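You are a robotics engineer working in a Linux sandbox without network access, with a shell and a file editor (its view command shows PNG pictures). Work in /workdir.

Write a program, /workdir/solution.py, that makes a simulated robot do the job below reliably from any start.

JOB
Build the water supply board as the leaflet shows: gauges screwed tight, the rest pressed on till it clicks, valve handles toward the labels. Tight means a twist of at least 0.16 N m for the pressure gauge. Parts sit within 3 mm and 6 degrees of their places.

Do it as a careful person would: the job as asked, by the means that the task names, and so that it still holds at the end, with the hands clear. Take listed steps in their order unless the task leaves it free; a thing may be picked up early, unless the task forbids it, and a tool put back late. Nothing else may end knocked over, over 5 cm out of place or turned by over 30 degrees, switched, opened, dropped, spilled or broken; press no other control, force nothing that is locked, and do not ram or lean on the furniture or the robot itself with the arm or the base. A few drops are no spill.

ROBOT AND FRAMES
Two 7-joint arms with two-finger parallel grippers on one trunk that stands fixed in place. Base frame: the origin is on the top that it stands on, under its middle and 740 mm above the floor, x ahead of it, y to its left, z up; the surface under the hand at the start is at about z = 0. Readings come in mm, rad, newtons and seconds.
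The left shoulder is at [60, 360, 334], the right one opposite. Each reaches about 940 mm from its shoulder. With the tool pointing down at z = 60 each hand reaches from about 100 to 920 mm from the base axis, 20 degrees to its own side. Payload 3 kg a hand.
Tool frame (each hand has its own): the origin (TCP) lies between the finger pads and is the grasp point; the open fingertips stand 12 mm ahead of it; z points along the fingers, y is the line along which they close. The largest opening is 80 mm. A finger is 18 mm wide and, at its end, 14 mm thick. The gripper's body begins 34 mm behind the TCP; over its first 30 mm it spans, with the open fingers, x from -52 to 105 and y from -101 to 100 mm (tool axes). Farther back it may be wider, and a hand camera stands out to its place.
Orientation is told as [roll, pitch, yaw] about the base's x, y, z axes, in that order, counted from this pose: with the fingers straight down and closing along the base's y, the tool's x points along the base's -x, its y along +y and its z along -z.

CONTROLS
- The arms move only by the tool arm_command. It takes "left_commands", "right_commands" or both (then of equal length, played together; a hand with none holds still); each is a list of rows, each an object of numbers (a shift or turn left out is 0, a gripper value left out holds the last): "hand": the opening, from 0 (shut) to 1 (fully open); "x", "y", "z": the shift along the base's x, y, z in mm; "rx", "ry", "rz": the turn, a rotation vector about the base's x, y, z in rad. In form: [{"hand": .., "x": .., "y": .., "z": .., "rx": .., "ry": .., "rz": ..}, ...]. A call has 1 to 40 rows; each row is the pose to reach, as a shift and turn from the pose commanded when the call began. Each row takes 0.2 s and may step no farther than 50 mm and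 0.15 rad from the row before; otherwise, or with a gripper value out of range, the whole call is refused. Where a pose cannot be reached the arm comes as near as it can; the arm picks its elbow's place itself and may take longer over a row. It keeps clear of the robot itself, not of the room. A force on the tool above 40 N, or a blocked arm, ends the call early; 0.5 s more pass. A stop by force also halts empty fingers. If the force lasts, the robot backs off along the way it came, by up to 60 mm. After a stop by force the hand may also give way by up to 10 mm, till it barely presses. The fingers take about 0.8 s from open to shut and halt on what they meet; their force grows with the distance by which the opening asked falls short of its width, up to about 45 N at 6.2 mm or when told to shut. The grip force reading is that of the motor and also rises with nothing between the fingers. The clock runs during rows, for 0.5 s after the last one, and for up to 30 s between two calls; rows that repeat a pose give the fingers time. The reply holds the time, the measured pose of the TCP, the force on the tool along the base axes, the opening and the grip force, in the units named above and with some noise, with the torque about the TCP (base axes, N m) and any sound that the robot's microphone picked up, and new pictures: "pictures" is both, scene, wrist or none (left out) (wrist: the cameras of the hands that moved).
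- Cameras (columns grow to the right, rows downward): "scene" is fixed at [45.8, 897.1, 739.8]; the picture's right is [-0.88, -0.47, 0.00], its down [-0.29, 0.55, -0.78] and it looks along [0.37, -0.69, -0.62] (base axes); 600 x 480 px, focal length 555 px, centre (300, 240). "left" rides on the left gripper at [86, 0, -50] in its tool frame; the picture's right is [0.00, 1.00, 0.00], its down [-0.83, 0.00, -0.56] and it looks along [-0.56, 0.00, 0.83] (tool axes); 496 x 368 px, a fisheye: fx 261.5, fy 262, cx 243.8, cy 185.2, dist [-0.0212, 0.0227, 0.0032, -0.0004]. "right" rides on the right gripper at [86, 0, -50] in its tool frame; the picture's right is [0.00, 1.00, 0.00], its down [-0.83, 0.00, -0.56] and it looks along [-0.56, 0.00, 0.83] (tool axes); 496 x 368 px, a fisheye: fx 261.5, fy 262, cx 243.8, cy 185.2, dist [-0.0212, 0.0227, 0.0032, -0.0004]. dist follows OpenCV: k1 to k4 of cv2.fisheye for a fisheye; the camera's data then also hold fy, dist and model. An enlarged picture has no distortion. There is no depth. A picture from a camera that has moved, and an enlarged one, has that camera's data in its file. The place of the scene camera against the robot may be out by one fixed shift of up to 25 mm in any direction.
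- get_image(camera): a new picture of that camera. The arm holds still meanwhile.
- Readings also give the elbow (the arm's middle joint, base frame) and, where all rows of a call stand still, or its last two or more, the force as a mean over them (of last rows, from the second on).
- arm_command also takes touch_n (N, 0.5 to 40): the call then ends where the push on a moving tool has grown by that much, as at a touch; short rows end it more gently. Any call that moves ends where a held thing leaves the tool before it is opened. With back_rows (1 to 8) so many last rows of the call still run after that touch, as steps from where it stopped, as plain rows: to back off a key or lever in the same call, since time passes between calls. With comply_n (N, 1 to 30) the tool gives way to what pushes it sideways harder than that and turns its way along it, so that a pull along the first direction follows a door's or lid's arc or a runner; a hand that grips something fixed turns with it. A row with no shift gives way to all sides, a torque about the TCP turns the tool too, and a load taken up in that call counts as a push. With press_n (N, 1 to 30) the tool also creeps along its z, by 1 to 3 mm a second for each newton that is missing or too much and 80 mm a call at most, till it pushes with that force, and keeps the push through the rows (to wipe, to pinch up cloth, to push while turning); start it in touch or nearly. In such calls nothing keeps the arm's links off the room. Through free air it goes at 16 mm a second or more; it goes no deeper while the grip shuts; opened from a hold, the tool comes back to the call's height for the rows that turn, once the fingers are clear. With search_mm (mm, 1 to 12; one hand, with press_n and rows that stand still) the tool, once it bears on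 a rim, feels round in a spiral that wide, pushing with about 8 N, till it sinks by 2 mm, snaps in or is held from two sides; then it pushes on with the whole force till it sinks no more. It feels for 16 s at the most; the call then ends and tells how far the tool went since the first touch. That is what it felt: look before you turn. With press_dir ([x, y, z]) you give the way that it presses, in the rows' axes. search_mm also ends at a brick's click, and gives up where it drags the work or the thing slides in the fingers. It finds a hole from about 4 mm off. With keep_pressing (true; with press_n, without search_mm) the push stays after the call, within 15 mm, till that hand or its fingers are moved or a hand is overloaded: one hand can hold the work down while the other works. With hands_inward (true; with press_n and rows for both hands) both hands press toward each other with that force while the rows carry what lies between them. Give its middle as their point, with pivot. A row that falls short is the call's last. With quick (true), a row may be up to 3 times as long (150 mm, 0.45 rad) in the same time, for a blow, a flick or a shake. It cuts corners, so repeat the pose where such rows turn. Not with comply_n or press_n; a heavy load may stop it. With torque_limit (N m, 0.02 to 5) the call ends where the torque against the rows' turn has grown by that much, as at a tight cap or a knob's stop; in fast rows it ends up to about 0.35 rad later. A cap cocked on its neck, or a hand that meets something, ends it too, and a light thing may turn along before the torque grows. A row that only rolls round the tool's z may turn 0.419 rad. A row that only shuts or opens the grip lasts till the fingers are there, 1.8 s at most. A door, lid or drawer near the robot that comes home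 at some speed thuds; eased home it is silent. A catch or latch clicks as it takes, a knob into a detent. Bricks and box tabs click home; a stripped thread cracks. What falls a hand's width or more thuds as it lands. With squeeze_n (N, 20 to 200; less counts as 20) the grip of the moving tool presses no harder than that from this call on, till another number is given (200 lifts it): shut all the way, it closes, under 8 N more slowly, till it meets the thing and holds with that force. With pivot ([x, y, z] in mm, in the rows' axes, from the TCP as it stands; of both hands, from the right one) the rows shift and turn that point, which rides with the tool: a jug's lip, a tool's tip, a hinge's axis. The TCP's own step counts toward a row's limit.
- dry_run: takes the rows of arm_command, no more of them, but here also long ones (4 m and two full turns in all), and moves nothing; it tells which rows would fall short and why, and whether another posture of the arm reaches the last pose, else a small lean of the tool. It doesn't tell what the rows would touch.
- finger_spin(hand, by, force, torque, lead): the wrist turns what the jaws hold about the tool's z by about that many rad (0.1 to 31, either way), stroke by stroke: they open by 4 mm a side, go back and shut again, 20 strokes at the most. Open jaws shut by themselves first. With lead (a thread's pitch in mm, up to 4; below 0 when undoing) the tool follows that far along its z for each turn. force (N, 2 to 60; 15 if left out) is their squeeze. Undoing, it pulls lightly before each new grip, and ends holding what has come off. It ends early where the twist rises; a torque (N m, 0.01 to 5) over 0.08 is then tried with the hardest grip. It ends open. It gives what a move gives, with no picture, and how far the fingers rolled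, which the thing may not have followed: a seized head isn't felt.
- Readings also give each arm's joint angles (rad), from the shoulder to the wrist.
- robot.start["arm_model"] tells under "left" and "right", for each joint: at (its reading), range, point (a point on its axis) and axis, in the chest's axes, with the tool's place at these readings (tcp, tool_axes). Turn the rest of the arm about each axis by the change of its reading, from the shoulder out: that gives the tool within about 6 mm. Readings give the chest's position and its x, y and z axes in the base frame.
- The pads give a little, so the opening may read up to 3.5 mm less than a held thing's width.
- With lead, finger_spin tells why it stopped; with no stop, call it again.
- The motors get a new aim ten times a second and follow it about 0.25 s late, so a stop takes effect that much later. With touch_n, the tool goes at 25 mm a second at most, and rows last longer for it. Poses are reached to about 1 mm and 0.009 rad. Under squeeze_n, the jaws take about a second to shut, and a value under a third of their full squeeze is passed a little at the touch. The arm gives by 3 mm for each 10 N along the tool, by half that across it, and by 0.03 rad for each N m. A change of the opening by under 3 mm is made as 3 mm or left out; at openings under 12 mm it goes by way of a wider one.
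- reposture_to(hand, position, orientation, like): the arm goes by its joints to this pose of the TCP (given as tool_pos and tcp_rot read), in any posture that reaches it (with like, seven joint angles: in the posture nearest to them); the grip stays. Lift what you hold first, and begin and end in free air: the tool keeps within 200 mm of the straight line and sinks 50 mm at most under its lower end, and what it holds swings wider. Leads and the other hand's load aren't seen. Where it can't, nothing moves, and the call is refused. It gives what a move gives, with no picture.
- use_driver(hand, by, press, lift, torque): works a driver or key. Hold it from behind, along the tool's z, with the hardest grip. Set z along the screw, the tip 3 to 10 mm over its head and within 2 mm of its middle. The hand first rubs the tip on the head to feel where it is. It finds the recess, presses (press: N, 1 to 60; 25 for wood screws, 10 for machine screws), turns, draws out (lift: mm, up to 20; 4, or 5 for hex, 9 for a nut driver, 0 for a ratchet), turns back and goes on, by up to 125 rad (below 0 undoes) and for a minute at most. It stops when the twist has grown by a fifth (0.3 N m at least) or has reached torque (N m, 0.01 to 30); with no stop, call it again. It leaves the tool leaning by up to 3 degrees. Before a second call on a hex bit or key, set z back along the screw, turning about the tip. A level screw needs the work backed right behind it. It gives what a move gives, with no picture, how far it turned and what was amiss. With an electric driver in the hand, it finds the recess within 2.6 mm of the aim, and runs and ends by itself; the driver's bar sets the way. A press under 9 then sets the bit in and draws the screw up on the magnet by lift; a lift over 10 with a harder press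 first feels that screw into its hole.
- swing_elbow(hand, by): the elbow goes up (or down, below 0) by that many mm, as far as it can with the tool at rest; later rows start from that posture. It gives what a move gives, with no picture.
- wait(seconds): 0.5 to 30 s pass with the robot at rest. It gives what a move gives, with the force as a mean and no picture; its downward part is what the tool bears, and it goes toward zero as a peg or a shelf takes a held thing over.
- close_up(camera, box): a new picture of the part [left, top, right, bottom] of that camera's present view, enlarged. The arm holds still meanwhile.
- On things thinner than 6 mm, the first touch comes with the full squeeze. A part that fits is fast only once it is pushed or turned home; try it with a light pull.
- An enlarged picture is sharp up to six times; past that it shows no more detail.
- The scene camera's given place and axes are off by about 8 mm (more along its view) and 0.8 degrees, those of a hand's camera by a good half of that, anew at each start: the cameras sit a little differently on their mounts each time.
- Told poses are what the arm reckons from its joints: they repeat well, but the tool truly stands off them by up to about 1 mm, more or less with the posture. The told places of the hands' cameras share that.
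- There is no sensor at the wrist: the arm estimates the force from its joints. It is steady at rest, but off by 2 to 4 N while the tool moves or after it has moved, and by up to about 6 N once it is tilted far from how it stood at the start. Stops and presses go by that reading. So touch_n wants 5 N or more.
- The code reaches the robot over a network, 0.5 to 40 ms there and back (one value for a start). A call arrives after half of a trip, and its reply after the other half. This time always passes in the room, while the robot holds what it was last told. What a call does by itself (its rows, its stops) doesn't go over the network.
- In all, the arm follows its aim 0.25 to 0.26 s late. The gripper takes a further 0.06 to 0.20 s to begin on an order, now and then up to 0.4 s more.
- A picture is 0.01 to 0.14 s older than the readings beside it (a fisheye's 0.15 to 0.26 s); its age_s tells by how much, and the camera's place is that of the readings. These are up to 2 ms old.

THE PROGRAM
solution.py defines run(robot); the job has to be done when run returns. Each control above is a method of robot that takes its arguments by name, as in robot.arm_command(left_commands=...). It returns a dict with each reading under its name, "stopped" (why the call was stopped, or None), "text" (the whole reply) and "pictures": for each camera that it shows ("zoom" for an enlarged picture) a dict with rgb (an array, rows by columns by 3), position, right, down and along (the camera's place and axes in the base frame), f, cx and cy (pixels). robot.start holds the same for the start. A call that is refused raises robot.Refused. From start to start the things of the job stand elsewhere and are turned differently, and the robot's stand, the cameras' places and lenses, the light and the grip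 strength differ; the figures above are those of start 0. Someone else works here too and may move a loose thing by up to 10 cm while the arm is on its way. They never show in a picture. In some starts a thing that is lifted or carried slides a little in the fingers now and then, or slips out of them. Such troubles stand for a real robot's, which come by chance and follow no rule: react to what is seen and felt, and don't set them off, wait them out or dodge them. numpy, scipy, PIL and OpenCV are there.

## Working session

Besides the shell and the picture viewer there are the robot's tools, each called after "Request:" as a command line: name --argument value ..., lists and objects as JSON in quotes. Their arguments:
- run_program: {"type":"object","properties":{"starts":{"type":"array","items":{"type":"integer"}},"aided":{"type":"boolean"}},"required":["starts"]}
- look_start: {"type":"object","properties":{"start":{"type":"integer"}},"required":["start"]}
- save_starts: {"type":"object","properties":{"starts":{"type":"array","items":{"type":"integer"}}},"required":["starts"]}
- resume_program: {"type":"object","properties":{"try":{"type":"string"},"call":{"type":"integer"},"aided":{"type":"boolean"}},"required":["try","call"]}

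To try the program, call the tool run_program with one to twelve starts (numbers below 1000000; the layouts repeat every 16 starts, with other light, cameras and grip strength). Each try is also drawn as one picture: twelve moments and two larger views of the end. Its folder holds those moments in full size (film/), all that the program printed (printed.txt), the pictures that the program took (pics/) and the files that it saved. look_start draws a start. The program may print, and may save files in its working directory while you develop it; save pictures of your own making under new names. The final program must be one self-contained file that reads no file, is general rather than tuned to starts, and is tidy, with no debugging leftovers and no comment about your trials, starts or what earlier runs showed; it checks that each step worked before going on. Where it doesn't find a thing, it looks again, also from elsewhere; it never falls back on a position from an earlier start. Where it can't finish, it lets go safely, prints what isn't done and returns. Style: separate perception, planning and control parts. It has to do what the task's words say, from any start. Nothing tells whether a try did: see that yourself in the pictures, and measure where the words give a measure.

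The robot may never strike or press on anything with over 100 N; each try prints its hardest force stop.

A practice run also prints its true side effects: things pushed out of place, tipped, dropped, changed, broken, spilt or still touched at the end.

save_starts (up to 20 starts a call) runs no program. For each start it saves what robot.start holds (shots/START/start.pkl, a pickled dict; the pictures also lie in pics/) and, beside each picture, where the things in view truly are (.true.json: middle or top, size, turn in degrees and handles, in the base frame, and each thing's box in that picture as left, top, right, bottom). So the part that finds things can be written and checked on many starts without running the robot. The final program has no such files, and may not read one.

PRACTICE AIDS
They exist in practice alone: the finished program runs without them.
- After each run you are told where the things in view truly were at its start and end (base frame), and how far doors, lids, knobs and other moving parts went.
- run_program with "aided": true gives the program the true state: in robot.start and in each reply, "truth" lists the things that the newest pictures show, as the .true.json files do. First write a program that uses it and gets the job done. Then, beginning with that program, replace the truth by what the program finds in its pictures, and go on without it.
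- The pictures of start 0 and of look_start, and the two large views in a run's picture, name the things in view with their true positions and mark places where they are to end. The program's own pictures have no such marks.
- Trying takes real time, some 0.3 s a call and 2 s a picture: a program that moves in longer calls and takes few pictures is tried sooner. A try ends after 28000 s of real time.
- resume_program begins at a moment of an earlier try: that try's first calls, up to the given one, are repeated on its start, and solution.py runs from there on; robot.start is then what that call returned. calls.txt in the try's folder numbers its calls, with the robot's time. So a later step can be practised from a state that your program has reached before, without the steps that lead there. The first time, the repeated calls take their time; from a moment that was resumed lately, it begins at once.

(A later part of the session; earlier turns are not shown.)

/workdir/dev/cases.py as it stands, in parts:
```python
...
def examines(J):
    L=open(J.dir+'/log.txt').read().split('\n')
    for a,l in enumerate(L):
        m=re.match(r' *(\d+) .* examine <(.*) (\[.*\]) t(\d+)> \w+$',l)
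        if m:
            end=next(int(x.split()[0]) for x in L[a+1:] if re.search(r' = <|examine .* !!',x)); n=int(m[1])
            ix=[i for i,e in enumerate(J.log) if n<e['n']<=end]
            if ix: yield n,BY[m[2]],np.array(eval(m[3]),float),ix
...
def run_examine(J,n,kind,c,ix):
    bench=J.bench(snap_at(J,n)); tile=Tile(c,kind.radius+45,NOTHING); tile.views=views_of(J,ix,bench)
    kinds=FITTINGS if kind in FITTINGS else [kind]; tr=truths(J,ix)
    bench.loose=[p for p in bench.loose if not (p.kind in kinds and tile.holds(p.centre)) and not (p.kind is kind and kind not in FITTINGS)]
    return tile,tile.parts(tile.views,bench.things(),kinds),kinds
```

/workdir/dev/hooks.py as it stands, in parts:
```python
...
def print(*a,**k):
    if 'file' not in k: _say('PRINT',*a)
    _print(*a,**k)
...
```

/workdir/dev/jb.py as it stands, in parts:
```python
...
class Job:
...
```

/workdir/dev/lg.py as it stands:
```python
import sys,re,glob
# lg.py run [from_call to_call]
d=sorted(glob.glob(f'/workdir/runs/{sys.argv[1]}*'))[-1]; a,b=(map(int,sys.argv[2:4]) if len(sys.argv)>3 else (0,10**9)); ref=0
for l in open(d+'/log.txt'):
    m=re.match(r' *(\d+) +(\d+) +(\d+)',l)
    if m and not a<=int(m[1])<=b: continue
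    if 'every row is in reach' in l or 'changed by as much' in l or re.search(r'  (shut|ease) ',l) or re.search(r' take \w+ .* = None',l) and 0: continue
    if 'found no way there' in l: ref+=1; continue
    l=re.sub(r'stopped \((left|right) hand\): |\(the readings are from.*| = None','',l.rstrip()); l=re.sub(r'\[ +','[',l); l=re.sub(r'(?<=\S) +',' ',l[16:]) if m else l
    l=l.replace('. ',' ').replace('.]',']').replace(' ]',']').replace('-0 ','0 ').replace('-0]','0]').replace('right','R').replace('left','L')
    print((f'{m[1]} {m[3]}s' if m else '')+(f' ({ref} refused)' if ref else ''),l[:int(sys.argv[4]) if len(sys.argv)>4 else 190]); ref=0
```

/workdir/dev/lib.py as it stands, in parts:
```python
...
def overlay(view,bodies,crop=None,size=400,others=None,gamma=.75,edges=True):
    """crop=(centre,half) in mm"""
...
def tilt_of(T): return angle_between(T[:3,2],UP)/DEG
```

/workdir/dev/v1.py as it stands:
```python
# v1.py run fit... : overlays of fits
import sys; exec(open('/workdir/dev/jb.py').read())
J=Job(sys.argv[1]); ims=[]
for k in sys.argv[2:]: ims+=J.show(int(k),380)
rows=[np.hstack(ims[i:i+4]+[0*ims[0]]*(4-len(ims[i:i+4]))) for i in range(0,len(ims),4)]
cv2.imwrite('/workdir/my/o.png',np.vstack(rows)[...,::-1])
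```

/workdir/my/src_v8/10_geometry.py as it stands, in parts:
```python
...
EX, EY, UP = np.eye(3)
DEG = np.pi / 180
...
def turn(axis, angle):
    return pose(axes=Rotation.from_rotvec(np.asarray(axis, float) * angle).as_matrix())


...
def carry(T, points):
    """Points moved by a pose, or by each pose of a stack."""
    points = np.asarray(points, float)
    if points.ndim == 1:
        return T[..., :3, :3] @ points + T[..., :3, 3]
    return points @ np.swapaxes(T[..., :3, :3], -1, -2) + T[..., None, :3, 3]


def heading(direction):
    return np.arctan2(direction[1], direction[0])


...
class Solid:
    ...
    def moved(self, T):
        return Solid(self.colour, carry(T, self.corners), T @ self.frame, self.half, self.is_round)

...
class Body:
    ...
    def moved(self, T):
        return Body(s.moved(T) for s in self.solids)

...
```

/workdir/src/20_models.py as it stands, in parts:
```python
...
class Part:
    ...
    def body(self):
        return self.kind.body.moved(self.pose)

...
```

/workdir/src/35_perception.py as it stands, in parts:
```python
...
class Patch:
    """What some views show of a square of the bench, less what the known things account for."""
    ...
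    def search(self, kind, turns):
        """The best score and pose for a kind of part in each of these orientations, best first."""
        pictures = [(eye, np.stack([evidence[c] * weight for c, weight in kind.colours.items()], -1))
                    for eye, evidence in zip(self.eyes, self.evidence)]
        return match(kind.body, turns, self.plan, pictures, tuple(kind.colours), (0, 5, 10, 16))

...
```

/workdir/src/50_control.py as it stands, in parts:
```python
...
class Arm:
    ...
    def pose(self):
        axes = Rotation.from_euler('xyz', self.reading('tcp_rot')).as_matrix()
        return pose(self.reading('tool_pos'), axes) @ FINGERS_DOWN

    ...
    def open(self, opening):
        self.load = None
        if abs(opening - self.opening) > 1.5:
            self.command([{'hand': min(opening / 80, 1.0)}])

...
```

```bash
cd /workdir; export OMP_NUM_THREADS=1 OPENBLAS_NUM_THREADS=1; python dev/lg.py 034_start70 290 345 200; echo; python dev/lg.py 034_start67 320 380 200; grep -h "take .*SKEW\|take .*!!" runs/03[234]*/log.txt | sed -E 's/ +/ /g; s/ = None//' | cut -d' ' -f4- | cut -c1-170
```

```text
290 1328s    inspect L red header = ([385.5 -104.9 30.1]t0 [385.3 -104.8 31.3]t0) err[-0.5 0.1 -0.9] tilt 0/0 askew -0.1 high 1.2 #14
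290 1328s    push_home L red header [385.3 -104.8 31.3]t0
293 1331s     feel L [385.2 -116.9 104.3]t0 = 3.43 at [385.7 -117.3 107.7] F[-0.7 -1.1 1.6] w0.0
294 1335s      [arm_command] heard: snap
294 1335s     press L 30 2 at [385.3 -117 106.7] F[-8.8 7.7 30.2] w0.0
301 1340s    inspect L red header = ([385.6 -105 30.1]t0 [385.3 -104.9 30]t0) err[-0.4 0 0.1] tilt 0/0 askew -0.2 high -0.1 #17
302 1341s   clear_board
302 1341s   fit end stop on stub 2 of the blue header
302 1341s    fetch end stop on stub 2 of the blue header
302 1345s     examine <end stop [136, 243, 12] t90> R
313 1364s     = <end stop [137, 243, 12] t90> err[-0.2 0.2 0.2] tilt 90/90 c0.87
313 1364s     pick_up
323 1377s      recheck R <end stop [137, 243, 12] t90> err[-0.1 -0.1 0.2] tilt 90/90 #17 s0.99 d[0.1 -0.3 0] r[0 0 -0.2]
325 1380s       feel R [155.6 249.4 18.3]t48 = 0.65 at [156.2 249.3 18.1] F[2.2 -1.7 1.7] w47.6
327 1383s      take R <end stop [137, 243, 12] t90> side w24+12 at[6.2 0 -4.9] m4.8 SKEW !! the R hand shut to 0 mm on the end stop
327 1383s   PRINT Setback: the R hand shut to 0 mm on the end stop.
328 1384s   fit end stop on stub 2 of the blue header
328 1384s    fetch end stop on stub 2 of the blue header
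328 1386s     examine <end stop [336, 394, 12] t90> R
336 1399s     = <end stop [335, 395, 12] t90> err[-0.1 0.2 0.2] tilt 90/90 c0.88
336 1399s     pick_up
343 1407s      recheck R <end stop [335, 395, 12] t90> err[-0.5 -0.1 0.2] tilt 90/90 #18 s0.60 d[-0.3 -0.3 0] r[0 0 1.7]
345 1410s       feel R [337.5 384.3 21.9]t15 = 0.07 at [337.5 384.2 21.9] F[2.8 -0.4 -0.5] w31.1

320 1247s     feel L [385.5 -117.2 104.2]t0 = 3.76 at [384.8 -117.4 107.9] F[-1.4 -0.8 1.7] w0.0
321 1250s      [arm_command] heard: snap
321 1250s     press L 30 2 at [385.1 -117.6 106.8] F[-9 8 29.8] w0.0
328 1255s    inspect L red header = ([385.9 -105.4 30]t0 [385.7 -105.4 29.6]t0) err[-0.1 -0.4 0] tilt 0/0 askew 0.1 high -0.4 #21
329 1256s   clear_board
329 1256s   fit end stop on stub 2 of the blue header
329 1256s    fetch end stop on stub 2 of the blue header
329 1261s     examine <end stop [259, 287, 12] t90> R
341 1286s     = <end stop [261, 287, 12] t90> err[0.6 0.2 0.2] tilt 90/90 c0.84
341 1286s     pick_up
349 1304s      recheck R <end stop [261, 287, 12] t90> err[0.4 -0.2 0.2] tilt 90/90 #21 s0.79 d[-0.1 -0.5 0] r[0 0 0.6]
351 1307s       feel R [244.7 279.5 18.8]t1 = 0.68 at [244.8 279.6 18.1] F[-0.6 0.3 -1.5] w39.9
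352 1309s      take R <end stop [260, 287, 12] t90> side w24+12 at[6.6 0 -1.9] m5.0 SKEW at [244.8 279.7 18.1] F[-0.7 0.4 -1.4] w23.4
354 1313s      check_grip R = ( True) side w24+12 at[5.3 -1.2 2.4] m5.0 err[-3.6 -3.1 0.7] tilt 90/90 #22 s0.44 d[-3.1 -3.2 1.3] r[0 0 0]
354 1313s     hand_over R
355 1315s     hand_over R !! the hands found no way to meet
355 1315s   PRINT Setback: the hands found no way to meet.
355 1315s   put_down R
356 1317s    check_grip R = ( True) side w24+12 at[-1.2 -0.8 14.5] m5.0 err[-14.1 -8.8 6.7] tilt 102/90 #23 s0.49 d[-10.2 -5.7 7.3] r[-5.8 9.7 0]
364 1341s    feel R [408.2 -439.4 3]t10 = 14.01 at [408.4 -439 17] F[0.5 -1.2 -2.2] w23.4
365 1343s    feel R [408.2 -439.4 3]t10 12 = 13.91 at [408.4 -439 16.9] F[-1 -1.1 -0.3] w23.4
367 1346s   fit end stop on stub 2 of the blue header
367 1346s    fetch end stop on stub 2 of the blue header
367 1347s     examine <end stop [409, -438, 18] t90> R
375 1357s     = <end stop [394, -423, 13] t95> err[-0.4 -0.3 1.1] tilt 95/90 c0.70
375 1357s     pick_up
1038 take right <end stop [516, -77, 12] t90> side w31+12 at[ 7.2 -1.8 15.5] m6.3 SKEW at [514.1 -76.7 19.5] F[ 3.3 -3.3 0.9] w34.2
1310 take left <end stop [465, 390, 12] t90> side w24+12 at[6.8 0. 5.2] m9.3 SKEW at [467.6 380.4 18.3] F[ 1.4 -0.1 1.2] w22.8
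1448 take left <gauge [468, 93, 24] t90> side w13+12 at[ 7.9 0. -1.2] m6.8 SKEW at [467.8 115. 31.6] F[-0.3 -2. 0.4] w10.8
1394 take right <end stop [523, 202, 12] t90> side w31+12 at[10. -2.6 15.5] m7.1 SKEW at [520. 202.1 22.3] F[ 0.2 1.4 -0.6] w30.3
1240 take right <end stop [522, 181, 12] t90> side w31+12 at[ 7.5 -1. 15.5] m3.9 SKEW at [521.4 181.2 20.4] F[-0.4 1. 0. ] w30.4
2159 take right <blue valve [199, 201, 15] t94> side w24+12 at[ 0. 9.7 16.6] m0.8 SKEW at [176.7 215.2 25.1] F[-7.6 -2.4 5.3] w26.9
1064 take right <end stop [453, 4, 12] t90> side w31+12 at[ 8. 4.6 15.5] m4.2 SKEW at [448.2 2.9 19.6] F[-1.3 2.2 2.6] w30.5
1344 take right <end stop [455, 65, 12] t90> side w24+12 at[ 5.4 -0. -4.8] m5.0 SKEW at [460.8 84.2 17.1] F[ 0.3 -2.5 0.7] w23.0
2287 take right <blue valve [250, 310, 16] t88> side w12+12 at[ 29.8 -19.2 35. ] m4.8 SKEW at [234. 306. 39.8] F[-1.9 -0.4 1.6] w14.6
2842 take left <blue valve [132, 460, 15] t94> side w12+12 at[34.7 15. 35. ] m2.6 SKEW at [129.1 482.6 36.1] F[-0.4 -1.9 0.2] w11.6
1355 take right <end stop [105, 202, 12] t90> side w24+12 at[6.8 0. 5.2] m9.3 SKEW at [101.7 192.7 19.2] F[-1.2 0.1 -1. ] w23.2
1742 take left <end stop [465, 189, 12] t90> side w24+7 at[ 9.7 2.6 11. ] m1.4 SKEW at [469. 188. 22.9] F[-0.6 -0.3 0.7] w22.8
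2299 take left <blue valve [467, 121, 19] t80> side w12+12 at[ 1.4 10.9 77.8] m7.8 SKEW at [441.2 148.4 36. ] F[-0.8 0.1 1.1] w11.3
1356 take right <end stop [517, 217, 13] t94> side w31+12 at[ 8.5 1.1 15.5] m6.7 SKEW at [515.8 216.3 20.7] F[-1.4 -2.1 0.4] w30.6
1581 take left <end stop [615, 362, 13] t94> side w24+12 at[4.9 0. 6.1] m4.8 SKEW at [623.4 363.8 18.2] F[0.2 0.5 0.4] w23.5
1719 take left <end stop [603, 332, 12] t90> side w24+12 at[ 9.2 -0. 16.4] m5.9 SKEW at [603.8 331.4 21.3] F[-0.6 0.2 0.6] w23.5
2631 take right <blue valve [183, 192, 15] t94> side w12+12 at[27.3 19.9 35. ] m4.6 SKEW at [170.4 187.8 40.2] F[0. 1.3 1.1] w11.5
2361 take right <blue valve [220, 313, 17] t94> side w12+12 at[34.8 -7.2 35. ] m5.9 SKEW at [214.7 295.1 35.5] F[-0.8 0.3 -0.2] w11.6
2237 take right <blue valve [382, 154, 26] t74> side w24+12 at[ 2.5 9.3 12.6] m6.5 !! the right hand touched something on its way to the blue valve
1168 take right <end stop [518, 63, 13] t94> side w31+12 at[10.1 -2.6 15.5] m7.1 SKEW at [514.8 63.9 23. ] F[ 1.5 1.3 -0.8] w30.8
take right <blue valve [10, 190, 15] t94> side w24+12 at[ 1.2 -4.7 7.7] m9.5 SKEW at [ 17.9 221.2 20.2] F[1.2 0. 1. ] w23.4
take right <red valve [191, 102, 20] t76> side w24+12 at[ 0. 7. 14.] m8.6 !! the right hand touched something on its way to the red valve
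1471 take left <end stop [517, 217, 13] t95> side w31+12 at[ 6.7 3. 15.5] m3.7 SKEW at [513.5 215.3 20. ] F[-2.1 -0.2 1.5] w30.6
1655 take right <end stop [512, 219, 12] t90> side w31+12 at[10. 1.8 15.5] m5.8 SKEW at [509.4 218.7 21.6] F[1.4 0.1 1.8] w30.4
2079 take left <end stop [614, 363, 12] t90> side w24+12 at[ 7.1 0. -0.1] m4.3 SKEW at [629.3 365.3 20.6] F[1.2 1.7 1.9] w22.8
2584 take left <end stop [514, -148, 12] t90> side w31+12 at[ 6.1 -6.6 15.5] m6.3 SKEW at [ 508. -150.5 19.2] F[-2.3 -0.4 1.6] w30.4
take right <blue valve [183, 192, 15] t94> side w12+12 at[27.3 19.9 35. ] m4.6 SKEW at [170.5 187.6 40.1] F[0.9 1.5 2.8] w11.5
1248 take right <end stop [490, -16, 12] t90> side w31+12 at[ 6.1 -3.5 15.5] m2.9 SKEW at [486.8 -14.1 18.3] F[ 2.6 0.1 -0.5] w30.8
take right <red valve [190, 102, 21] t75> side w24+12 at[ 0. 7. 14.] m8.3 !! the right hand touched something on its way to the red valve
1016 take right <end stop [522, 182, 13] t93> side w31+12 at[ 6.8 -0.2 15.5] m4.3 SKEW !! the right hand touched something on its way to the end stop
1063 take left <end stop [522, 181, 12] t90> side w31+12 at[ 5. -0.6 15.5] m3.9 SKEW !! the left hand touched something on its way to the end stop
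1126 take right <end stop [522, 182, 12] t90> side w31+12 at[ 7.4 -5.4 15.5] m5.4 SKEW at [516.2 182.1 19.5] F[ 0.3 -0.6 -1.4] w30.4
1694 take left <end stop [145, 18, 12] t90> side w24+12 at[ 6.9 0. -3.6] m4.5 SKEW !! the left hand shut to 2 mm on the end stop
2227 take right <blue valve [199, 204, 15] t94> side w12+12 at[33.1 17.1 35. ] m1.6 SKEW at [213.5 216.9 37.4] F[-4.7 -2. 2.4] w12.8
941 take right <end stop [452, 5, 12] t90> side w31+7 at[ 9.2 3.4 15.5] m5.1 SKEW at [448. 4.7 21.4] F[ 0.1 -1.7 2.2] w35.0
1554 take right <end stop [455, 66, 12] t90> side w24+12 at[ 6.2 -0. -2.9] m4.7 SKEW at [460.4 82.7 18.3] F[0. 1.3 1.7] w22.5
1234 take right <end stop [261, 288, 12] t90> side w24+12 at[ 7.8 -0. -1.6] m5.8 SKEW at [245.6 280.8 20.3] F[0.7 0.5 0.2] w23.4
1579 take left <end stop [159, 165, 12] t90> side w24+12 at[ 3.7 0. -0.3] m9.9 SKEW at [145.9 174.4 15.4] F[-1.3 0. 2.5] w23.0
1818 take left <end stop [590, 351, 12] t90> side w24+12 at[ 9.6 0. 25. ] m6.0 SKEW at [592.5 360.3 21.4] F[-1.4 0.7 -1.2] w23.0
2226 take left <blue valve [132, 461, 15] t94> side w12+12 at[27.3 15. 35. ] m11.1 SKEW at [130.5 477. 34.5] F[-3. 2.4 -0.8] w11.6
1376 take right <end stop [137, 243, 12] t90> side w24+12 at[ 7. -0. -4.2] m4.3 SKEW !! the right hand shut to 0 mm on the end stop
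1745 take left <end stop [603, 338, 12] t90> side w24+12 at[9.7 0. 4.4] m4.3 SKEW at [592.5 337. 22.8] F[-2. 1.3 3.3] w23.1
1895 take right <end stop [101, 243, 12] t90> side w31+12 at[ 4.7 8.4 15.5] m2.5 SKEW at [103. 234.7 16.6] F[ 1.3 -0.6 0.7] w35.6
1252 take right <end stop [105, 203, 12] t90> side w24+12 at[3.4 0. 6.1] m8.0 SKEW !! the right hand touched something on its way to the end stop
1611 take right <end stop [106, 203, 12] t90> side w24+12 at[ 4.8 -0. -0.4] m10.8 SKEW at [100.2 188.4 16.9] F[-0.1 -0.3 0. ] w23.1
1735 take left <end stop [466, 188, 12] t90> side w31+12 at[10. 0. 15.5] m1.7 SKEW at [466.1 187.9 21.7] F[0.7 0.2 2.4] w30.3
2371 take left <blue valve [468, 121, 19] t80> side w12+12 at[ 1.4 11. 77.2] m7.5 SKEW at [442.7 148.8 35.5] F[0.1 1.5 3.3] w11.2
1309 take right <end stop [500, 164, 12] t90> side w31+12 at[10.3 1.2 15.5] m6.4 SKEW at [498.7 163.6 22.4] F[-0.4 -1.5 -2.3] w30.6
1692 take left <end stop [614, 363, 12] t90> side w24+12 at[ 7.1 0. -0.1] m3.3 SKEW at [628.3 364.9 18.9] F[ 0.6 0.1 -2.3] w23.0
1811 take left <end stop [598, 413, 12] t90> side w24+7 at[6.8 0. 9.2] m3.9 SKEW at [603.9 415.3 18.8] F[ 0.3 1.5 -0.9] w23.0
2379 take right <blue valve [183, 192, 15] t94> side w12+12 at[27.3 19.9 35. ] m4.6 SKEW at [170. 187.6 39.6] F[ 1. -2.1 0.6] w11.5
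857 take left <end stop [511, -6, 12] t90> side w31+12 at[ 8. -7.1 15.5] m4.6 SKEW at [504.4 -4.7 19.7] F[-0.6 -1.5 2.8] w35.3
1536 take right <gauge [469, 92, 24] t90> side w13+12 at[ 7.5 -0. -2.3] m7.4 SKEW at [466.6 116.1 31.7] F[ 0.2 -0.5 1.7] w10.9
2557 take right <end stop [501, 114, 12] t90> side w24+12 at[6.1 0. 3.5] m4.9 SKEW at [506.3 125.5 18.6] F[-2.9 -0.3 -0.5] w23.0
take right <blue valve [220, 312, 17] t94> side w12+12 at[33.7 -6.4 35. ] m6.0 SKEW at [214.6 294.5 35.6] F[-2.9 2.8 -0.7] w11.5
1438 take right <end stop [524, 201, 12] t90> side w31+12 at[10.6 -3.5 15.5] m5.6 SKEW at [519.7 201.8 22.8] F[-1.7 0.7 2.8] w30.4
1180 take right <end stop [517, 63, 12] t90> side w31+12 at[ 9.7 -2. 15.5] m7.1 SKEW at [514.9 62.8 22. ] F[1. 0.6 1.2] w30.4
2654 take right <blue valve [140, 8, 15] t94> side w12+12 at[ 27.8 -16.8 35. ] m2.7 SKEW at [141.5 -7. 36.7] F[-0.8 0.3 1.2] w11.7
1262 take right <end stop [175, 286, 12] t90> side w24+12 at[6.7 0. 2.4] m6.8 SKEW at [187.6 286.6 19.1] F[ 2.5 -1.8 0.4] w23.0
1649 take left <end stop [493, 362, 21] t90> side w24+12 at[ 9.3 -2.5 4.4] m4.1 SKEW at [491.3 372.5 30.3] F[ 2.4 0.3 -1.8] w23.0
1138 take right <end stop [523, 181, 12] t90> side w31+12 at[ 8.2 -4.8 15.5] m4.3 SKEW at [517.9 180.8 21. ] F[-0.8 0.5 1.7] w30.2
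1776 take right <end stop [591, -336, 12] t90> side w24+12 at[6.1 0. 3.5] m5.0 SKEW at [ 579.4 -338. 18.4] F[-0.3 0.7 1.3] w23.1
2241 take right <blue valve [200, 203, 15] t94> side w12+12 at[33.1 17.1 35. ] m1.2 SKEW at [214.6 215.7 37.5] F[-3.7 0.2 1.1] w13.0
1122 take right <end stop [453, 3, 12] t90> side w31+12 at[ 7.2 6.4 15.5] m5.8 SKEW at [446.6 2.8 19.1] F[-0.4 -1.7 2.4] w35.1
1568 take right <end stop [455, 65, 12] t90> side w24+12 at[ 4.7 0. -3.6] m4.1 SKEW at [459.7 82.9 16.7] F[-1.6 0.7 0.5] w22.9
2123 take right <end stop [412, 302, 12] t90> side w24+12 at[10. 0. -2.] m6.8 SKEW at [394.5 302.1 22.7] F[-1.7 1.2 2.2] w22.7
1309 take right <end stop [260, 287, 12] t90> side w24+12 at[ 6.6 -0. -1.9] m5.0 SKEW at [244.8 279.7 18.1] F[-0.7 0.4 -1.4] w23.4
1661 take right <end stop [159, 165, 12] t90> side w24+12 at[ 4.8 0. -1.2] m10.9 SKEW at [145.4 175. 16.9] F[ 0.6 -2.3 0.4] w23.2
1383 take right <end stop [137, 243, 12] t90> side w24+12 at[ 6.2 -0. -4.9] m4.8 SKEW !! the right hand shut to 0 mm on the end stop
1851 take left <end stop [603, 337, 12] t90> side w24+12 at[9.7 0. 4.4] m4.1 SKEW at [592.6 336.4 21.3] F[-1.3 -0.6 0.5] w23.1
```

```bash
cd /workdir; export OMP_NUM_THREADS=1 OPENBLAS_NUM_THREADS=1; python - <<'E'
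import glob,re,numpy as np
rows=[]
for f in sorted(glob.glob('runs/03[234]*/log.txt')):
    for l in open(f):
        m=re.search(r'check_grip (.*) = \( (\w+)\) (\w+) w(\d+).*err\[(.*?)\] tilt (\d+)/(\d+).*#(\d+) s([\d.]+)',l)
        if m:
            e=np.linalg.norm([float(x) for x in m[5].split()]); rows.append((float(m[9]),e,abs(int(m[6])-int(m[7])),f[5:16],m[8],m[3],m[4],m[1]))
print(len(rows))
for r in sorted(rows):
    if r[0]<0.56 or r[1]>4 or r[2]>5: print('s%.2f e%.1f dt%d'%r[:3],*r[3:])
E
```

```text
969
s0.44 e4.8 dt0 034_start67 22 side 24 right
s0.47 e1.6 dt0 033_start53 53 UP 48 left
s0.47 e3.1 dt9 033_start56 1 side 24 left
s0.47 e4.0 dt13 034_start70 40 side 24 left
s0.48 e1.2 dt4 032_start46 13 side 16 right
s0.49 e17.9 dt12 034_start67 23 side 24 right
s0.50 e0.6 dt0 033_start56 65 UP 48 left
s0.50 e0.8 dt3 034_start62 13 UP 16 right
s0.50 e3.6 dt0 034_start66 50 side 24 right
s0.50 e4.4 dt0 033_start55 39 side 24 right
s0.51 e0.5 dt1 034_start62 4 UP 16 right
s0.51 e0.8 dt0 032_start25 3 side 31 right
s0.51 e2.8 dt0 033_start52 43 side 24 left
s0.52 e0.6 dt0 032_start34 23 side 24 right
s0.52 e1.1 dt0 033_start49 56 UP 48 left
s0.52 e1.8 dt0 033_start50 18 UP 16 right
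s0.53 e0.5 dt0 032_start25 2 side 31 right
s0.53 e0.8 dt1 032_start39 24 UP 48 right
s0.54 e0.6 dt0 033_start54 66 UP 48 left
s0.54 e1.7 dt0 032_start46 64 UP 48 left
s0.54 e2.5 dt0 033_start40 1 side 24 left
s0.55 e0.5 dt0 032_start27 4 UP 48 left
s0.55 e0.6 dt1 034_start59 55 UP 48 left
s0.55 e1.2 dt0 034_start59 3 UP 48 left
s0.55 e1.5 dt0 033_start50 16 UP 16 right
s0.55 e1.7 dt1 032_start25 32 UP 48 right
s0.57 e6.0 dt0 032_start40 25 side 24 left
s0.60 e4.5 dt0 033_start51 24 side 24 right
s0.61 e1.2 dt6 033_start50 4 UP 16 right
s0.61 e1.7 dt7 032_start25 7 UP 16 right
s0.61 e12.7 dt1 034_start63 44 UP 24 right
s0.62 e0.4 dt6 033_start54 5 UP 16 right
s0.62 e1.2 dt6 032_start25 23 side 24 left right
s0.62 e1.8 dt6 034_start66 13 side 16 right
s0.63 e1.3 dt7 032_start25 5 UP 16 right
s0.64 e1.4 dt7 034_start68 3 UP 16 right
s0.65 e1.0 dt6 034_start67 5 UP 16 right
s0.65 e2.2 dt7 034_start68 1 UP 16 right
s0.65 e9.3 dt1 034_start63 42 UP 24 right
s0.66 e1.0 dt6 033_start54 3 UP 16 right
s0.66 e6.9 dt8 033_start46 102 side 24 left
s0.67 e0.8 dt7 032_start46 49 side 16 right
s0.67 e1.6 dt6 034_start65 3 UP 16 left
s0.67 e1.9 dt6 034_start58 13 UP 16 right
s0.68 e0.7 dt6 032_start42 3 UP 16 right
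s0.68 e7.8 dt0 032_start34 108 side 12 right left
s0.69 e0.9 dt6 032_start42 5 UP 16 right
s0.69 e1.0 dt6 032_start34 6 UP 16 right
s0.69 e1.5 dt6 032_start34 4 UP 16 right
s0.70 e0.4 dt6 034_start70 1 UP 16 right
s0.70 e4.3 dt0 034_start62 86 UP 24 left
s0.70 e5.6 dt5 034_start64 36 side 24 right
s0.71 e1.1 dt6 034_start70 3 UP 16 right
s0.73 e6.4 dt4 032_start34 107 side 12 right
s0.73 e7.2 dt7 032_start25 149 side 24 right
s0.74 e2.9 dt13 033_start54 40 side 24 left
s0.74 e7.6 dt1 032_start34 109 UP 24 left
s0.75 e4.8 dt0 034_start62 88 UP 24 left
s0.77 e4.4 dt1 033_start55 54 UP 24 right
s0.77 e7.9 dt1 032_start34 111 UP 24 left
s0.80 e4.0 dt1 032_start33 1 side 24 right
s0.80 e5.9 dt1 033_start55 111 UP 24 right
s0.80 e15.5 dt7 032_start46 43 side 16 right
s0.81 e1.8 dt11 032_start46 83 side 24 right
s0.81 e4.0 dt14 034_start63 40 side 24 left
s0.81 e6.9 dt1 033_start55 113 UP 24 right
s0.81 e7.5 dt2 032_start34 113 UP 24 left
s0.82 e4.0 dt0 032_start34 172 UP 24 left
s0.84 e1.6 dt7 033_start40 42 side 24 left right
s0.85 e3.9 dt11 033_start56 42 side 24 left
s0.85 e4.6 dt1 033_start40 60 UP 24 right
s0.85 e5.3 dt1 033_start40 62 UP 24 right
s0.91 e1.1 dt8 032_start34 25 UP 24 left
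```

```bash
cd /workdir; export OMP_NUM_THREADS=1 OPENBLAS_NUM_THREADS=1; cat > dev/t_u3.py <<'E'
exec(open('/workdir/dev/cases.py').read())
J=Job('034_start59')
n,kind,c,ix=next(x for x in examines(J) if x[0]==332)
_f=fit_pose
def fit_pose(*a,**k):
    r=_f(*a,**k); print('  fit',carry(r[0],kind.middle).round(),'yaw %.0f'%(heading(r[0][:3,0])/DEG),'t%.0f'%tilt_of(r[0]),round(r[1],2)); return r
_c=Patch.confirms
def cc(s,p): r=_c(s,p); print('confirms',r,p.certainty); return r
Patch.confirms=cc
tile,found,kinds=run_examine(J,n,kind,c,ix); print(found)
T=pose((395,-411,0))@turn(UP,-177*DEG)
cv2.imwrite('/workdir/my/o.png',np.hstack([overlay(v,[kind.body.moved(T)],None,600) for v in tile.views])[...,::-1])
E
python dev/t_u3.py
```

```text
  fit [ 396. -410.   33.] yaw -87 t0 0.45
  fit [ 396. -410.   33.] yaw -87 t3 0.46
  fit [ 396. -410.   33.] yaw -87 t3 0.46
confirms False 0.44926031508115
[]
```

View /workdir/my/o.png

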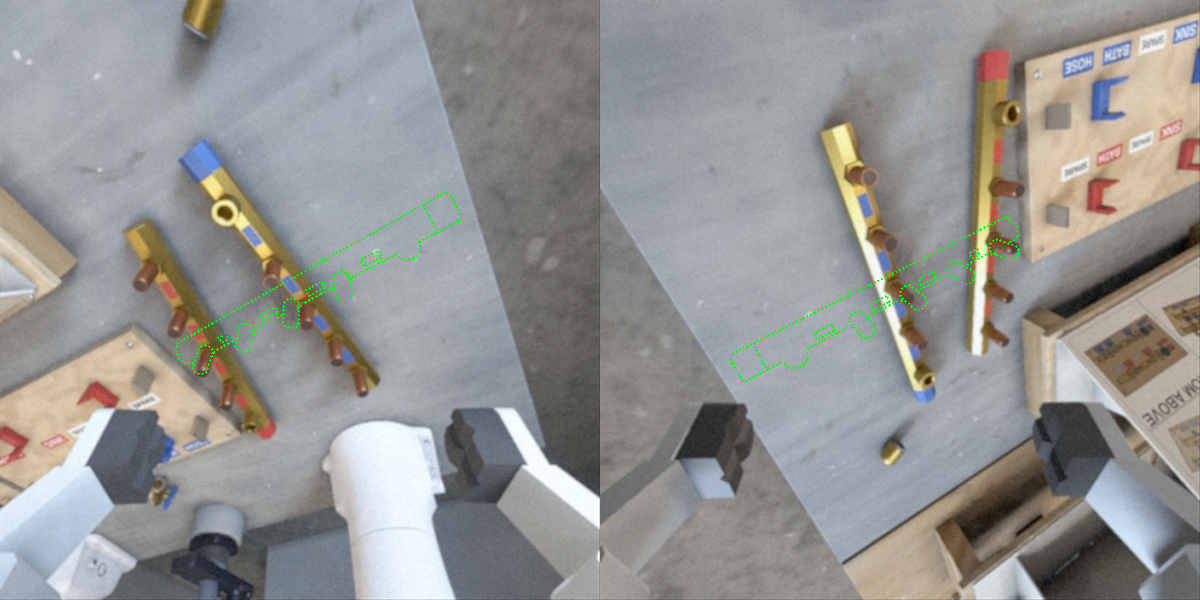

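```bash
cd /workdir; export OMP_NUM_THREADS=1 OPENBLAS_NUM_THREADS=1; grep -B6 -A10 " #42 s0.65" runs/034_start63/log.txt | cut -c17-200; python dev/v1.py 034_start63 42 44; cp my/o.png my/o1.png; python dev/v1.py 032_start34 108 109 113; python - <<'E'
import cv2,numpy as np
cv2.imwrite('/workdir/my/o.png',np.vstack([cv2.imread('/workdir/my/o1.png'),cv2.imread('/workdir/my/o.png')]))
E
grep -A3 " #10[89] s" runs/032_start34/log.txt | cut -c17-200
```

```text
     check_grip left right = ( True) side w24+12 at[ 9.4 -2.5  4.6] m4.1 err[ 0.9 -0.3  0.4] tilt 45/44 #41 s0.71 d[-0.   1.4  1.7] r[-13.3  -0.    0. ]
      feel right [323.8  -6.3 164.4]t45 = 0.15 at [323.9  -6.4 164.4] F[ 3.1 -0.8  0.7] w36.2
      shut right = None at [323.8  -6.2 164.6] F[ 3.3 -0.9  1. ] w23.2
     take right <end stop [324, 0, 158] t45> UP w24+12 at[ 0.  0. 24.] m10.0 = None at [323.8  -6.2 164.6] F[ 3.3 -0.9  1. ] w23.2
   [dry_run] every row is in reach: 
   set_on right end stop on stub 4 of the red header
     check_grip right = ( True) UP w24+12 at[ 2.2  6.4 18. ] m10.0 err[-1.6 -6.2  6.8] tilt 0/1 #42 s0.65 d[-2.2 -6.4  6. ] r[ 0.  0. -0.]
    sight_seat right end stop on stub 4 of the red header = [ 387.  -186.4   72.8]t0 off[ 0.2 -0.1  0. ] #43 s0.82 d[ 0.2 -0.1  0. ] r[ 0. -0.  0.]
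     check_grip right = ( True) UP w24+12 at[ 3.1  8.4 16. ] m10.0 err[-2.  -8.9  8.8] tilt 0/1 #44 s0.61 d[-0.9 -2.   2. ] r[-0. -0. -0.]
    sight_seat right end stop on stub 4 of the red header = [ 386.6 -186.8   72.8]t0 off[-0.1 -0.4  0. ] #45 s0.82 d[-0.1 -0.4  0. ] r[ 0. -0.  0.]
     [arm_command] stopped: stopped in row 3 (right hand): the force on the tool changed by as much as was asked; the commanded pose now lies on the row's lin
    feel right [ 389.6 -178.3   86.8]t0 = 31.40 at [ 389.5 -177.9  118.2] F[ 2.2 -1.3  0. ] w23.2
     [arm_command] stopped: stopped in row 5 (right hand): it sank and bears again, or is held from two sides; the commanded pose is now the measured one right joints allow a turn abou
    press right 12 1 search_mm=5 = None at [ 389.8 -177.4  111.1] F[3.2 0.9 1.9] w23.2
    ease right = None at [ 389.8 -177.4  111.1] F[3.2 0.9 1.9] w23.2
     check_grip right = ( True) UP w24+12 at[-0.1 -0.1 23.4] m10.0 err[ 0.5 -1.   0.2] tilt 27/27 #46 s0.91 d[ 1.6  2.8 -6.2] r[-24.5   7.1   0.3]
    sight_seat right end stop on stub 4 of the red header = [ 386.8 -186.7   72.8]t0 off[ 0.1 -0.3  0. ] #47 s0.84 d[ 0.1 -0.3  0. ] r[ 0. -0.  0.]
     check_grip right left = ( True) side w12+12 at[32.5 11.3 33.1] m4.8 err[-5.1 -3.8  4.5] tilt 47/47 #108 s0.68 d[-0.8 -0.8  0. ] r[ 3.5 -2.5 -0.3]
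      feel left [440.2 244.9 176.1]t47 = 0.49 at [440.4 245.1 175.7] F[-1.2  1.7  0.4] w36.2
      shut left = None at [440.4 245.1 175.7] F[-1.2  2.   0.6] w23.0
     take left <blue valve [444, 226, 168] t47> UP w24+12 at[ 0.  0. 58.] m8.5 = None at [440.4 245.1 175.7] F[-1.2  2.   0.6] w23.0

     check_grip left = ( True) UP w24+12 at[-0.3 -0.5 60.2] m8.5 err[-2.9  6.8 -1.9] tilt 0/1 turn -36.0 #109 s0.74 d[-0.3 -0.  -2.2] r[ 0.  -0.  -4.8]
    sight_seat left blue valve on stub 4 of the blue header = [ 223.9 -286.6   72.5]t0 off[ 0.1 -0.1 -0. ] #110 s0.70 d[ 0.1 -0.1 -0. ] r[ 0.  0. -0.]
     check_grip left = ( True) UP w24+12 at[ 0.4  0.2 58.6] m8.5 err[-2.5  7.5 -0.2] tilt 0/1 turn -31.0 #111 s0.77 d[0.7 1.  1.6] r[ 0.   0.  -2.9]
    sight_seat left blue valve on stub 4 of the blue header = [ 224.2 -286.5   72.5]t0 off[ 0.5 -0.  -0. ] #112 s0.61 d[ 0.5 -0.  -0. ] r[ 0.  0. -0.]
```

View /workdir/my/o.png

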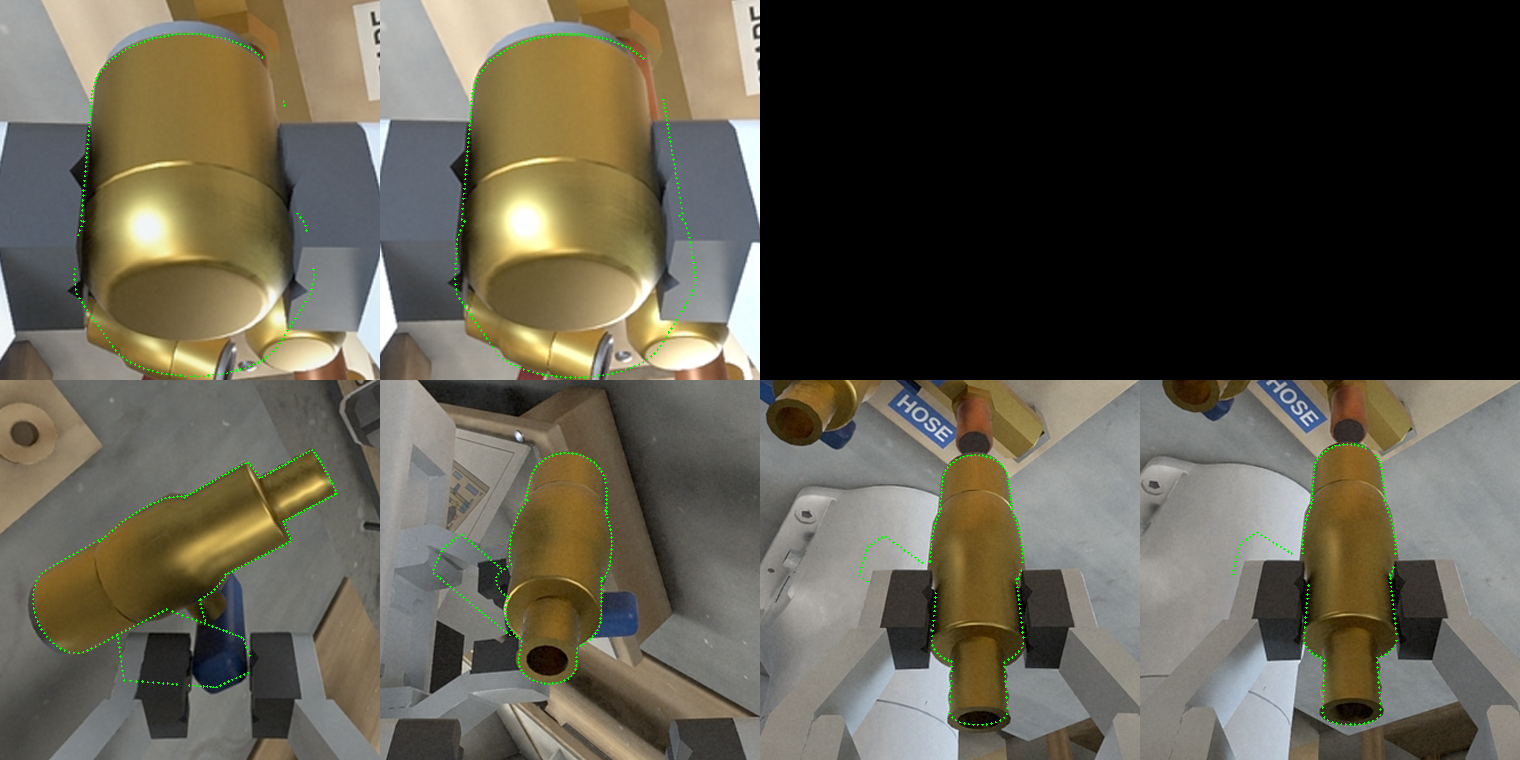

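```bash
cd /workdir; export OMP_NUM_THREADS=1 OPENBLAS_NUM_THREADS=1; grep -A22 " #47 s0.84" runs/034_start63/log.txt | cut -c17-200; grep -A26 " #112 s0.61" runs/032_start34/log.txt | cut -c17-200
```

```text
    sight_seat right end stop on stub 4 of the red header = [ 386.8 -186.7   72.8]t0 off[ 0.1 -0.3  0. ] #47 s0.84 d[ 0.1 -0.3  0. ] r[ 0. -0.  0.]
     check_grip right = ( True) UP w24+12 at[-0.3 -0.5 23.4] m10.0 err[ 1.  -0.4  0.7] tilt 0/0 #48 s0.99 d[ 0.2  0.3 -0. ] r[ 0. -0. -0.]
    sight_seat right end stop on stub 4 of the red header = [ 386.9 -186.4   72.8]t0 off[ 0.1 -0.1 -0. ] #49 s0.53 d[ 0.1 -0.1 -0. ] r[0. 0. 0.]
     [arm_command] stopped: stopped in row 13 (right hand): the force on the tool changed by as much as was asked; the commanded pose now lies on the row's li
    feel right [ 386.5 -186.9   94.2]t25 = 4.13 at [ 386.5 -187.3   98.3] F[ 1.7 -3.   0.7] w23.2
    [arm_command] heard: snap
   press right 22 2 = None at [ 386.4 -187.9   95.8] F[-3.5 -4.9 20.2] w23.2
   ease right = None at [ 386.4 -187.8   95.9] F[ 0.9 -5.   0. ] w23.2
   inspect right end stop on stub 4 of the red header = ([ 387.  -186.    72.8]t0 [ 387.  -186.2   72. ]t0) err[1.  1.  0.2] tilt 0/0 askew -0.0 high -0.8 #53
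  clear_board
  fit gauge on the red header
   fetch gauge on the red header
    examine <gauge [645, 379, 22] t0> left
    = <gauge [645, 380, 22] t0> err[0.  1.6 0.1] tilt 0/0 c0.66
    pick_up
     [dry_run] every row is in reach: 
     recheck left <gauge [645, 380, 22] t0> = None err[-0.9  1.1  0.2] tilt 0/0 #53 s0.79 d[-0.9 -0.5  0.1] r[-0.  -0.  -0.2]
      feel left [644.1 379.1  35.1]t0 = 0.45 at [643.9 378.7  35. ] F[ 0.6 -0.1 -0.4] w59.7
      shut left = None at [644.  378.8  35.1] F[ 0.8 -0.3 -0.4] w47.2
     take left <gauge [644, 379, 22] t0> UP w48+12 at[ 0.  0. 35.] m21.8 = None at [644.  378.8  35.1] F[ 0.8 -0.3 -0.4] w47.2
   [dry_run] every row is in reach: 
   set_on left gauge on the red header
     check_grip left = ( True) UP w48+12 at[-0.5 -0.5 34.9] m21.8 err[ 1.1  0.8 -0.2] tilt 0/1 #54 s0.56 d[ 0.5 -0.5  0.1] r[-0. -0. -0.]
    sight_seat left blue valve on stub 4 of the blue header = [ 224.2 -286.5   72.5]t0 off[ 0.5 -0.  -0. ] #112 s0.61 d[ 0.5 -0.  -0. ] r[ 0.  0. -0.]
     check_grip left = ( True) UP w24+12 at[-1.2 -1.5 59.2] m8.5 err[-4.7  5.9 -0.3] tilt 3/1 turn -28.0 #113 s0.81 d[-0.7 -1.4 -0.8] r[ 2.1 -1.5  6.2]
    sight_seat left blue valve on stub 4 of the blue header = [ 223.8 -286.7   72.5]t0 off[ 0.1 -0.2 -0. ] #114 s0.69 d[ 0.1 -0.2 -0. ] r[ 0.  0. -0.]
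    feel left [ 225.1 -285.2  129.7]t3 = 2.54 at [ 225.6 -285.6  132.2] F[-1.8  1.4  2.3] w23.0
   ease left = None at [ 225.6 -285.6  132.2] F[-1.8  1.4  2.3] w23.0
   inspect left blue valve on stub 4 of the blue header = ([ 223.9 -286.2   72.5]t0 [ 224.3 -286.9   72.9]t0) err[-4.1  7.9 -0.5] tilt 0/0 turn -36.0 askew 9.3 high 0.4 #122
   straighten left blue valve on stub 4 of the blue header [ 224.3 -286.9   72.9]t0 0.16
     feel left [ 224.3 -286.9  130.9]t0 = 0.63 at [ 224.7 -286.8  131.4] F[-0.9  0.1  0.9] w36.0
     shut left = None at [ 225.1 -286.5  131.2] F[-0.9  0.3  0.4] w23.3
    take left <blue valve [216, -288, 112] t0> UP w24+12 at[-0.  0. 58.] m8.5 = None at [ 225.1 -286.5  131.2] F[-0.9  0.3  0.4] w23.3
    twist left -0.16 0.40 = None at [ 224.8 -286.7  131.2] F[-1.9  1.5 -1.1] w23.3
   inspect left blue valve on stub 4 of the blue header = ([ 224.3 -286.4   72.5]t0 [ 224.6 -286.7   73.1]t0) err[-1.6  5.6 -0.5] tilt 0/0 turn -46.0 askew 13.8 high 0.6 #129
   straighten left blue valve on stub 4 of the blue header [ 224.6 -286.7   73.1]t0 0.24
     feel left [ 224.6 -286.7  131.1]t0 = 0.43 at [ 224.6 -287.   130.9] F[-1.2  0.  -1.5] w36.2
     shut left = None at [ 224.7 -287.1  131. ] F[-1.2 -0.1 -1.3] w23.3
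    take left <blue valve [217, -289, 112] t0> UP w24+12 at[-0.  0. 58.] m8.5 = None at [ 224.7 -287.1  131. ] F[-1.2 -0.1 -1.3] w23.3
    twist left -0.24 0.40 = None at [ 224.6 -287.3  131. ] F[-1.   1.2 -0.8] w23.3
   inspect left blue valve on stub 4 of the blue header = ([ 224.1 -286.4   72.5]t0 [ 224.1 -286.3   73.2]t0) err[-0.9  4.6 -0.5] tilt 0/0 turn -59.0 askew 31.5 high 0.7 #136
   straighten left blue valve on stub 4 of the blue header [ 224.1 -286.3   73.2]t0 0.55
     feel left [ 224.1 -286.3  131.2]t0 = 0.30 at [ 224.  -286.1  131.4] F[-0.1  1.6 -0.7] w36.2
     shut left = None at [ 224.  -286.1  131.5] F[-0.2  1.7 -0.4] w23.0
    take left <blue valve [217, -290, 112] t0> UP w24+12 at[ 0.  0. 58.] m8.5 = None at [ 224.  -286.1  131.5] F[-0.2  1.7 -0.4] w23.0
    twist left -0.55 0.40 = None at [ 223.8 -286.3  131.5] F[-0.7 -0.2  0.7] w23.0
   inspect left blue valve on stub 4 of the blue header = ([ 224.3 -288.1   72.5]t0 [ 224.5 -287.    73.9]t0) err[ 0.4 -1.1 -0.5] tilt 0/0 turn -90.0 askew 0.0 high 1.4 #143
   push_home left blue valve on stub 4 of the blue header [ 224.5 -287.    73.9]t0
    shut left = None at [ 224.6 -286.8  173.9] F[-1.   0.4 -0.4] w0.0
    feel left [ 224.5 -287.   160.9]t0 = 2.73 at [ 225.  -287.7  163.5] F[-1.7  0.8  5.6] w0.0
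```

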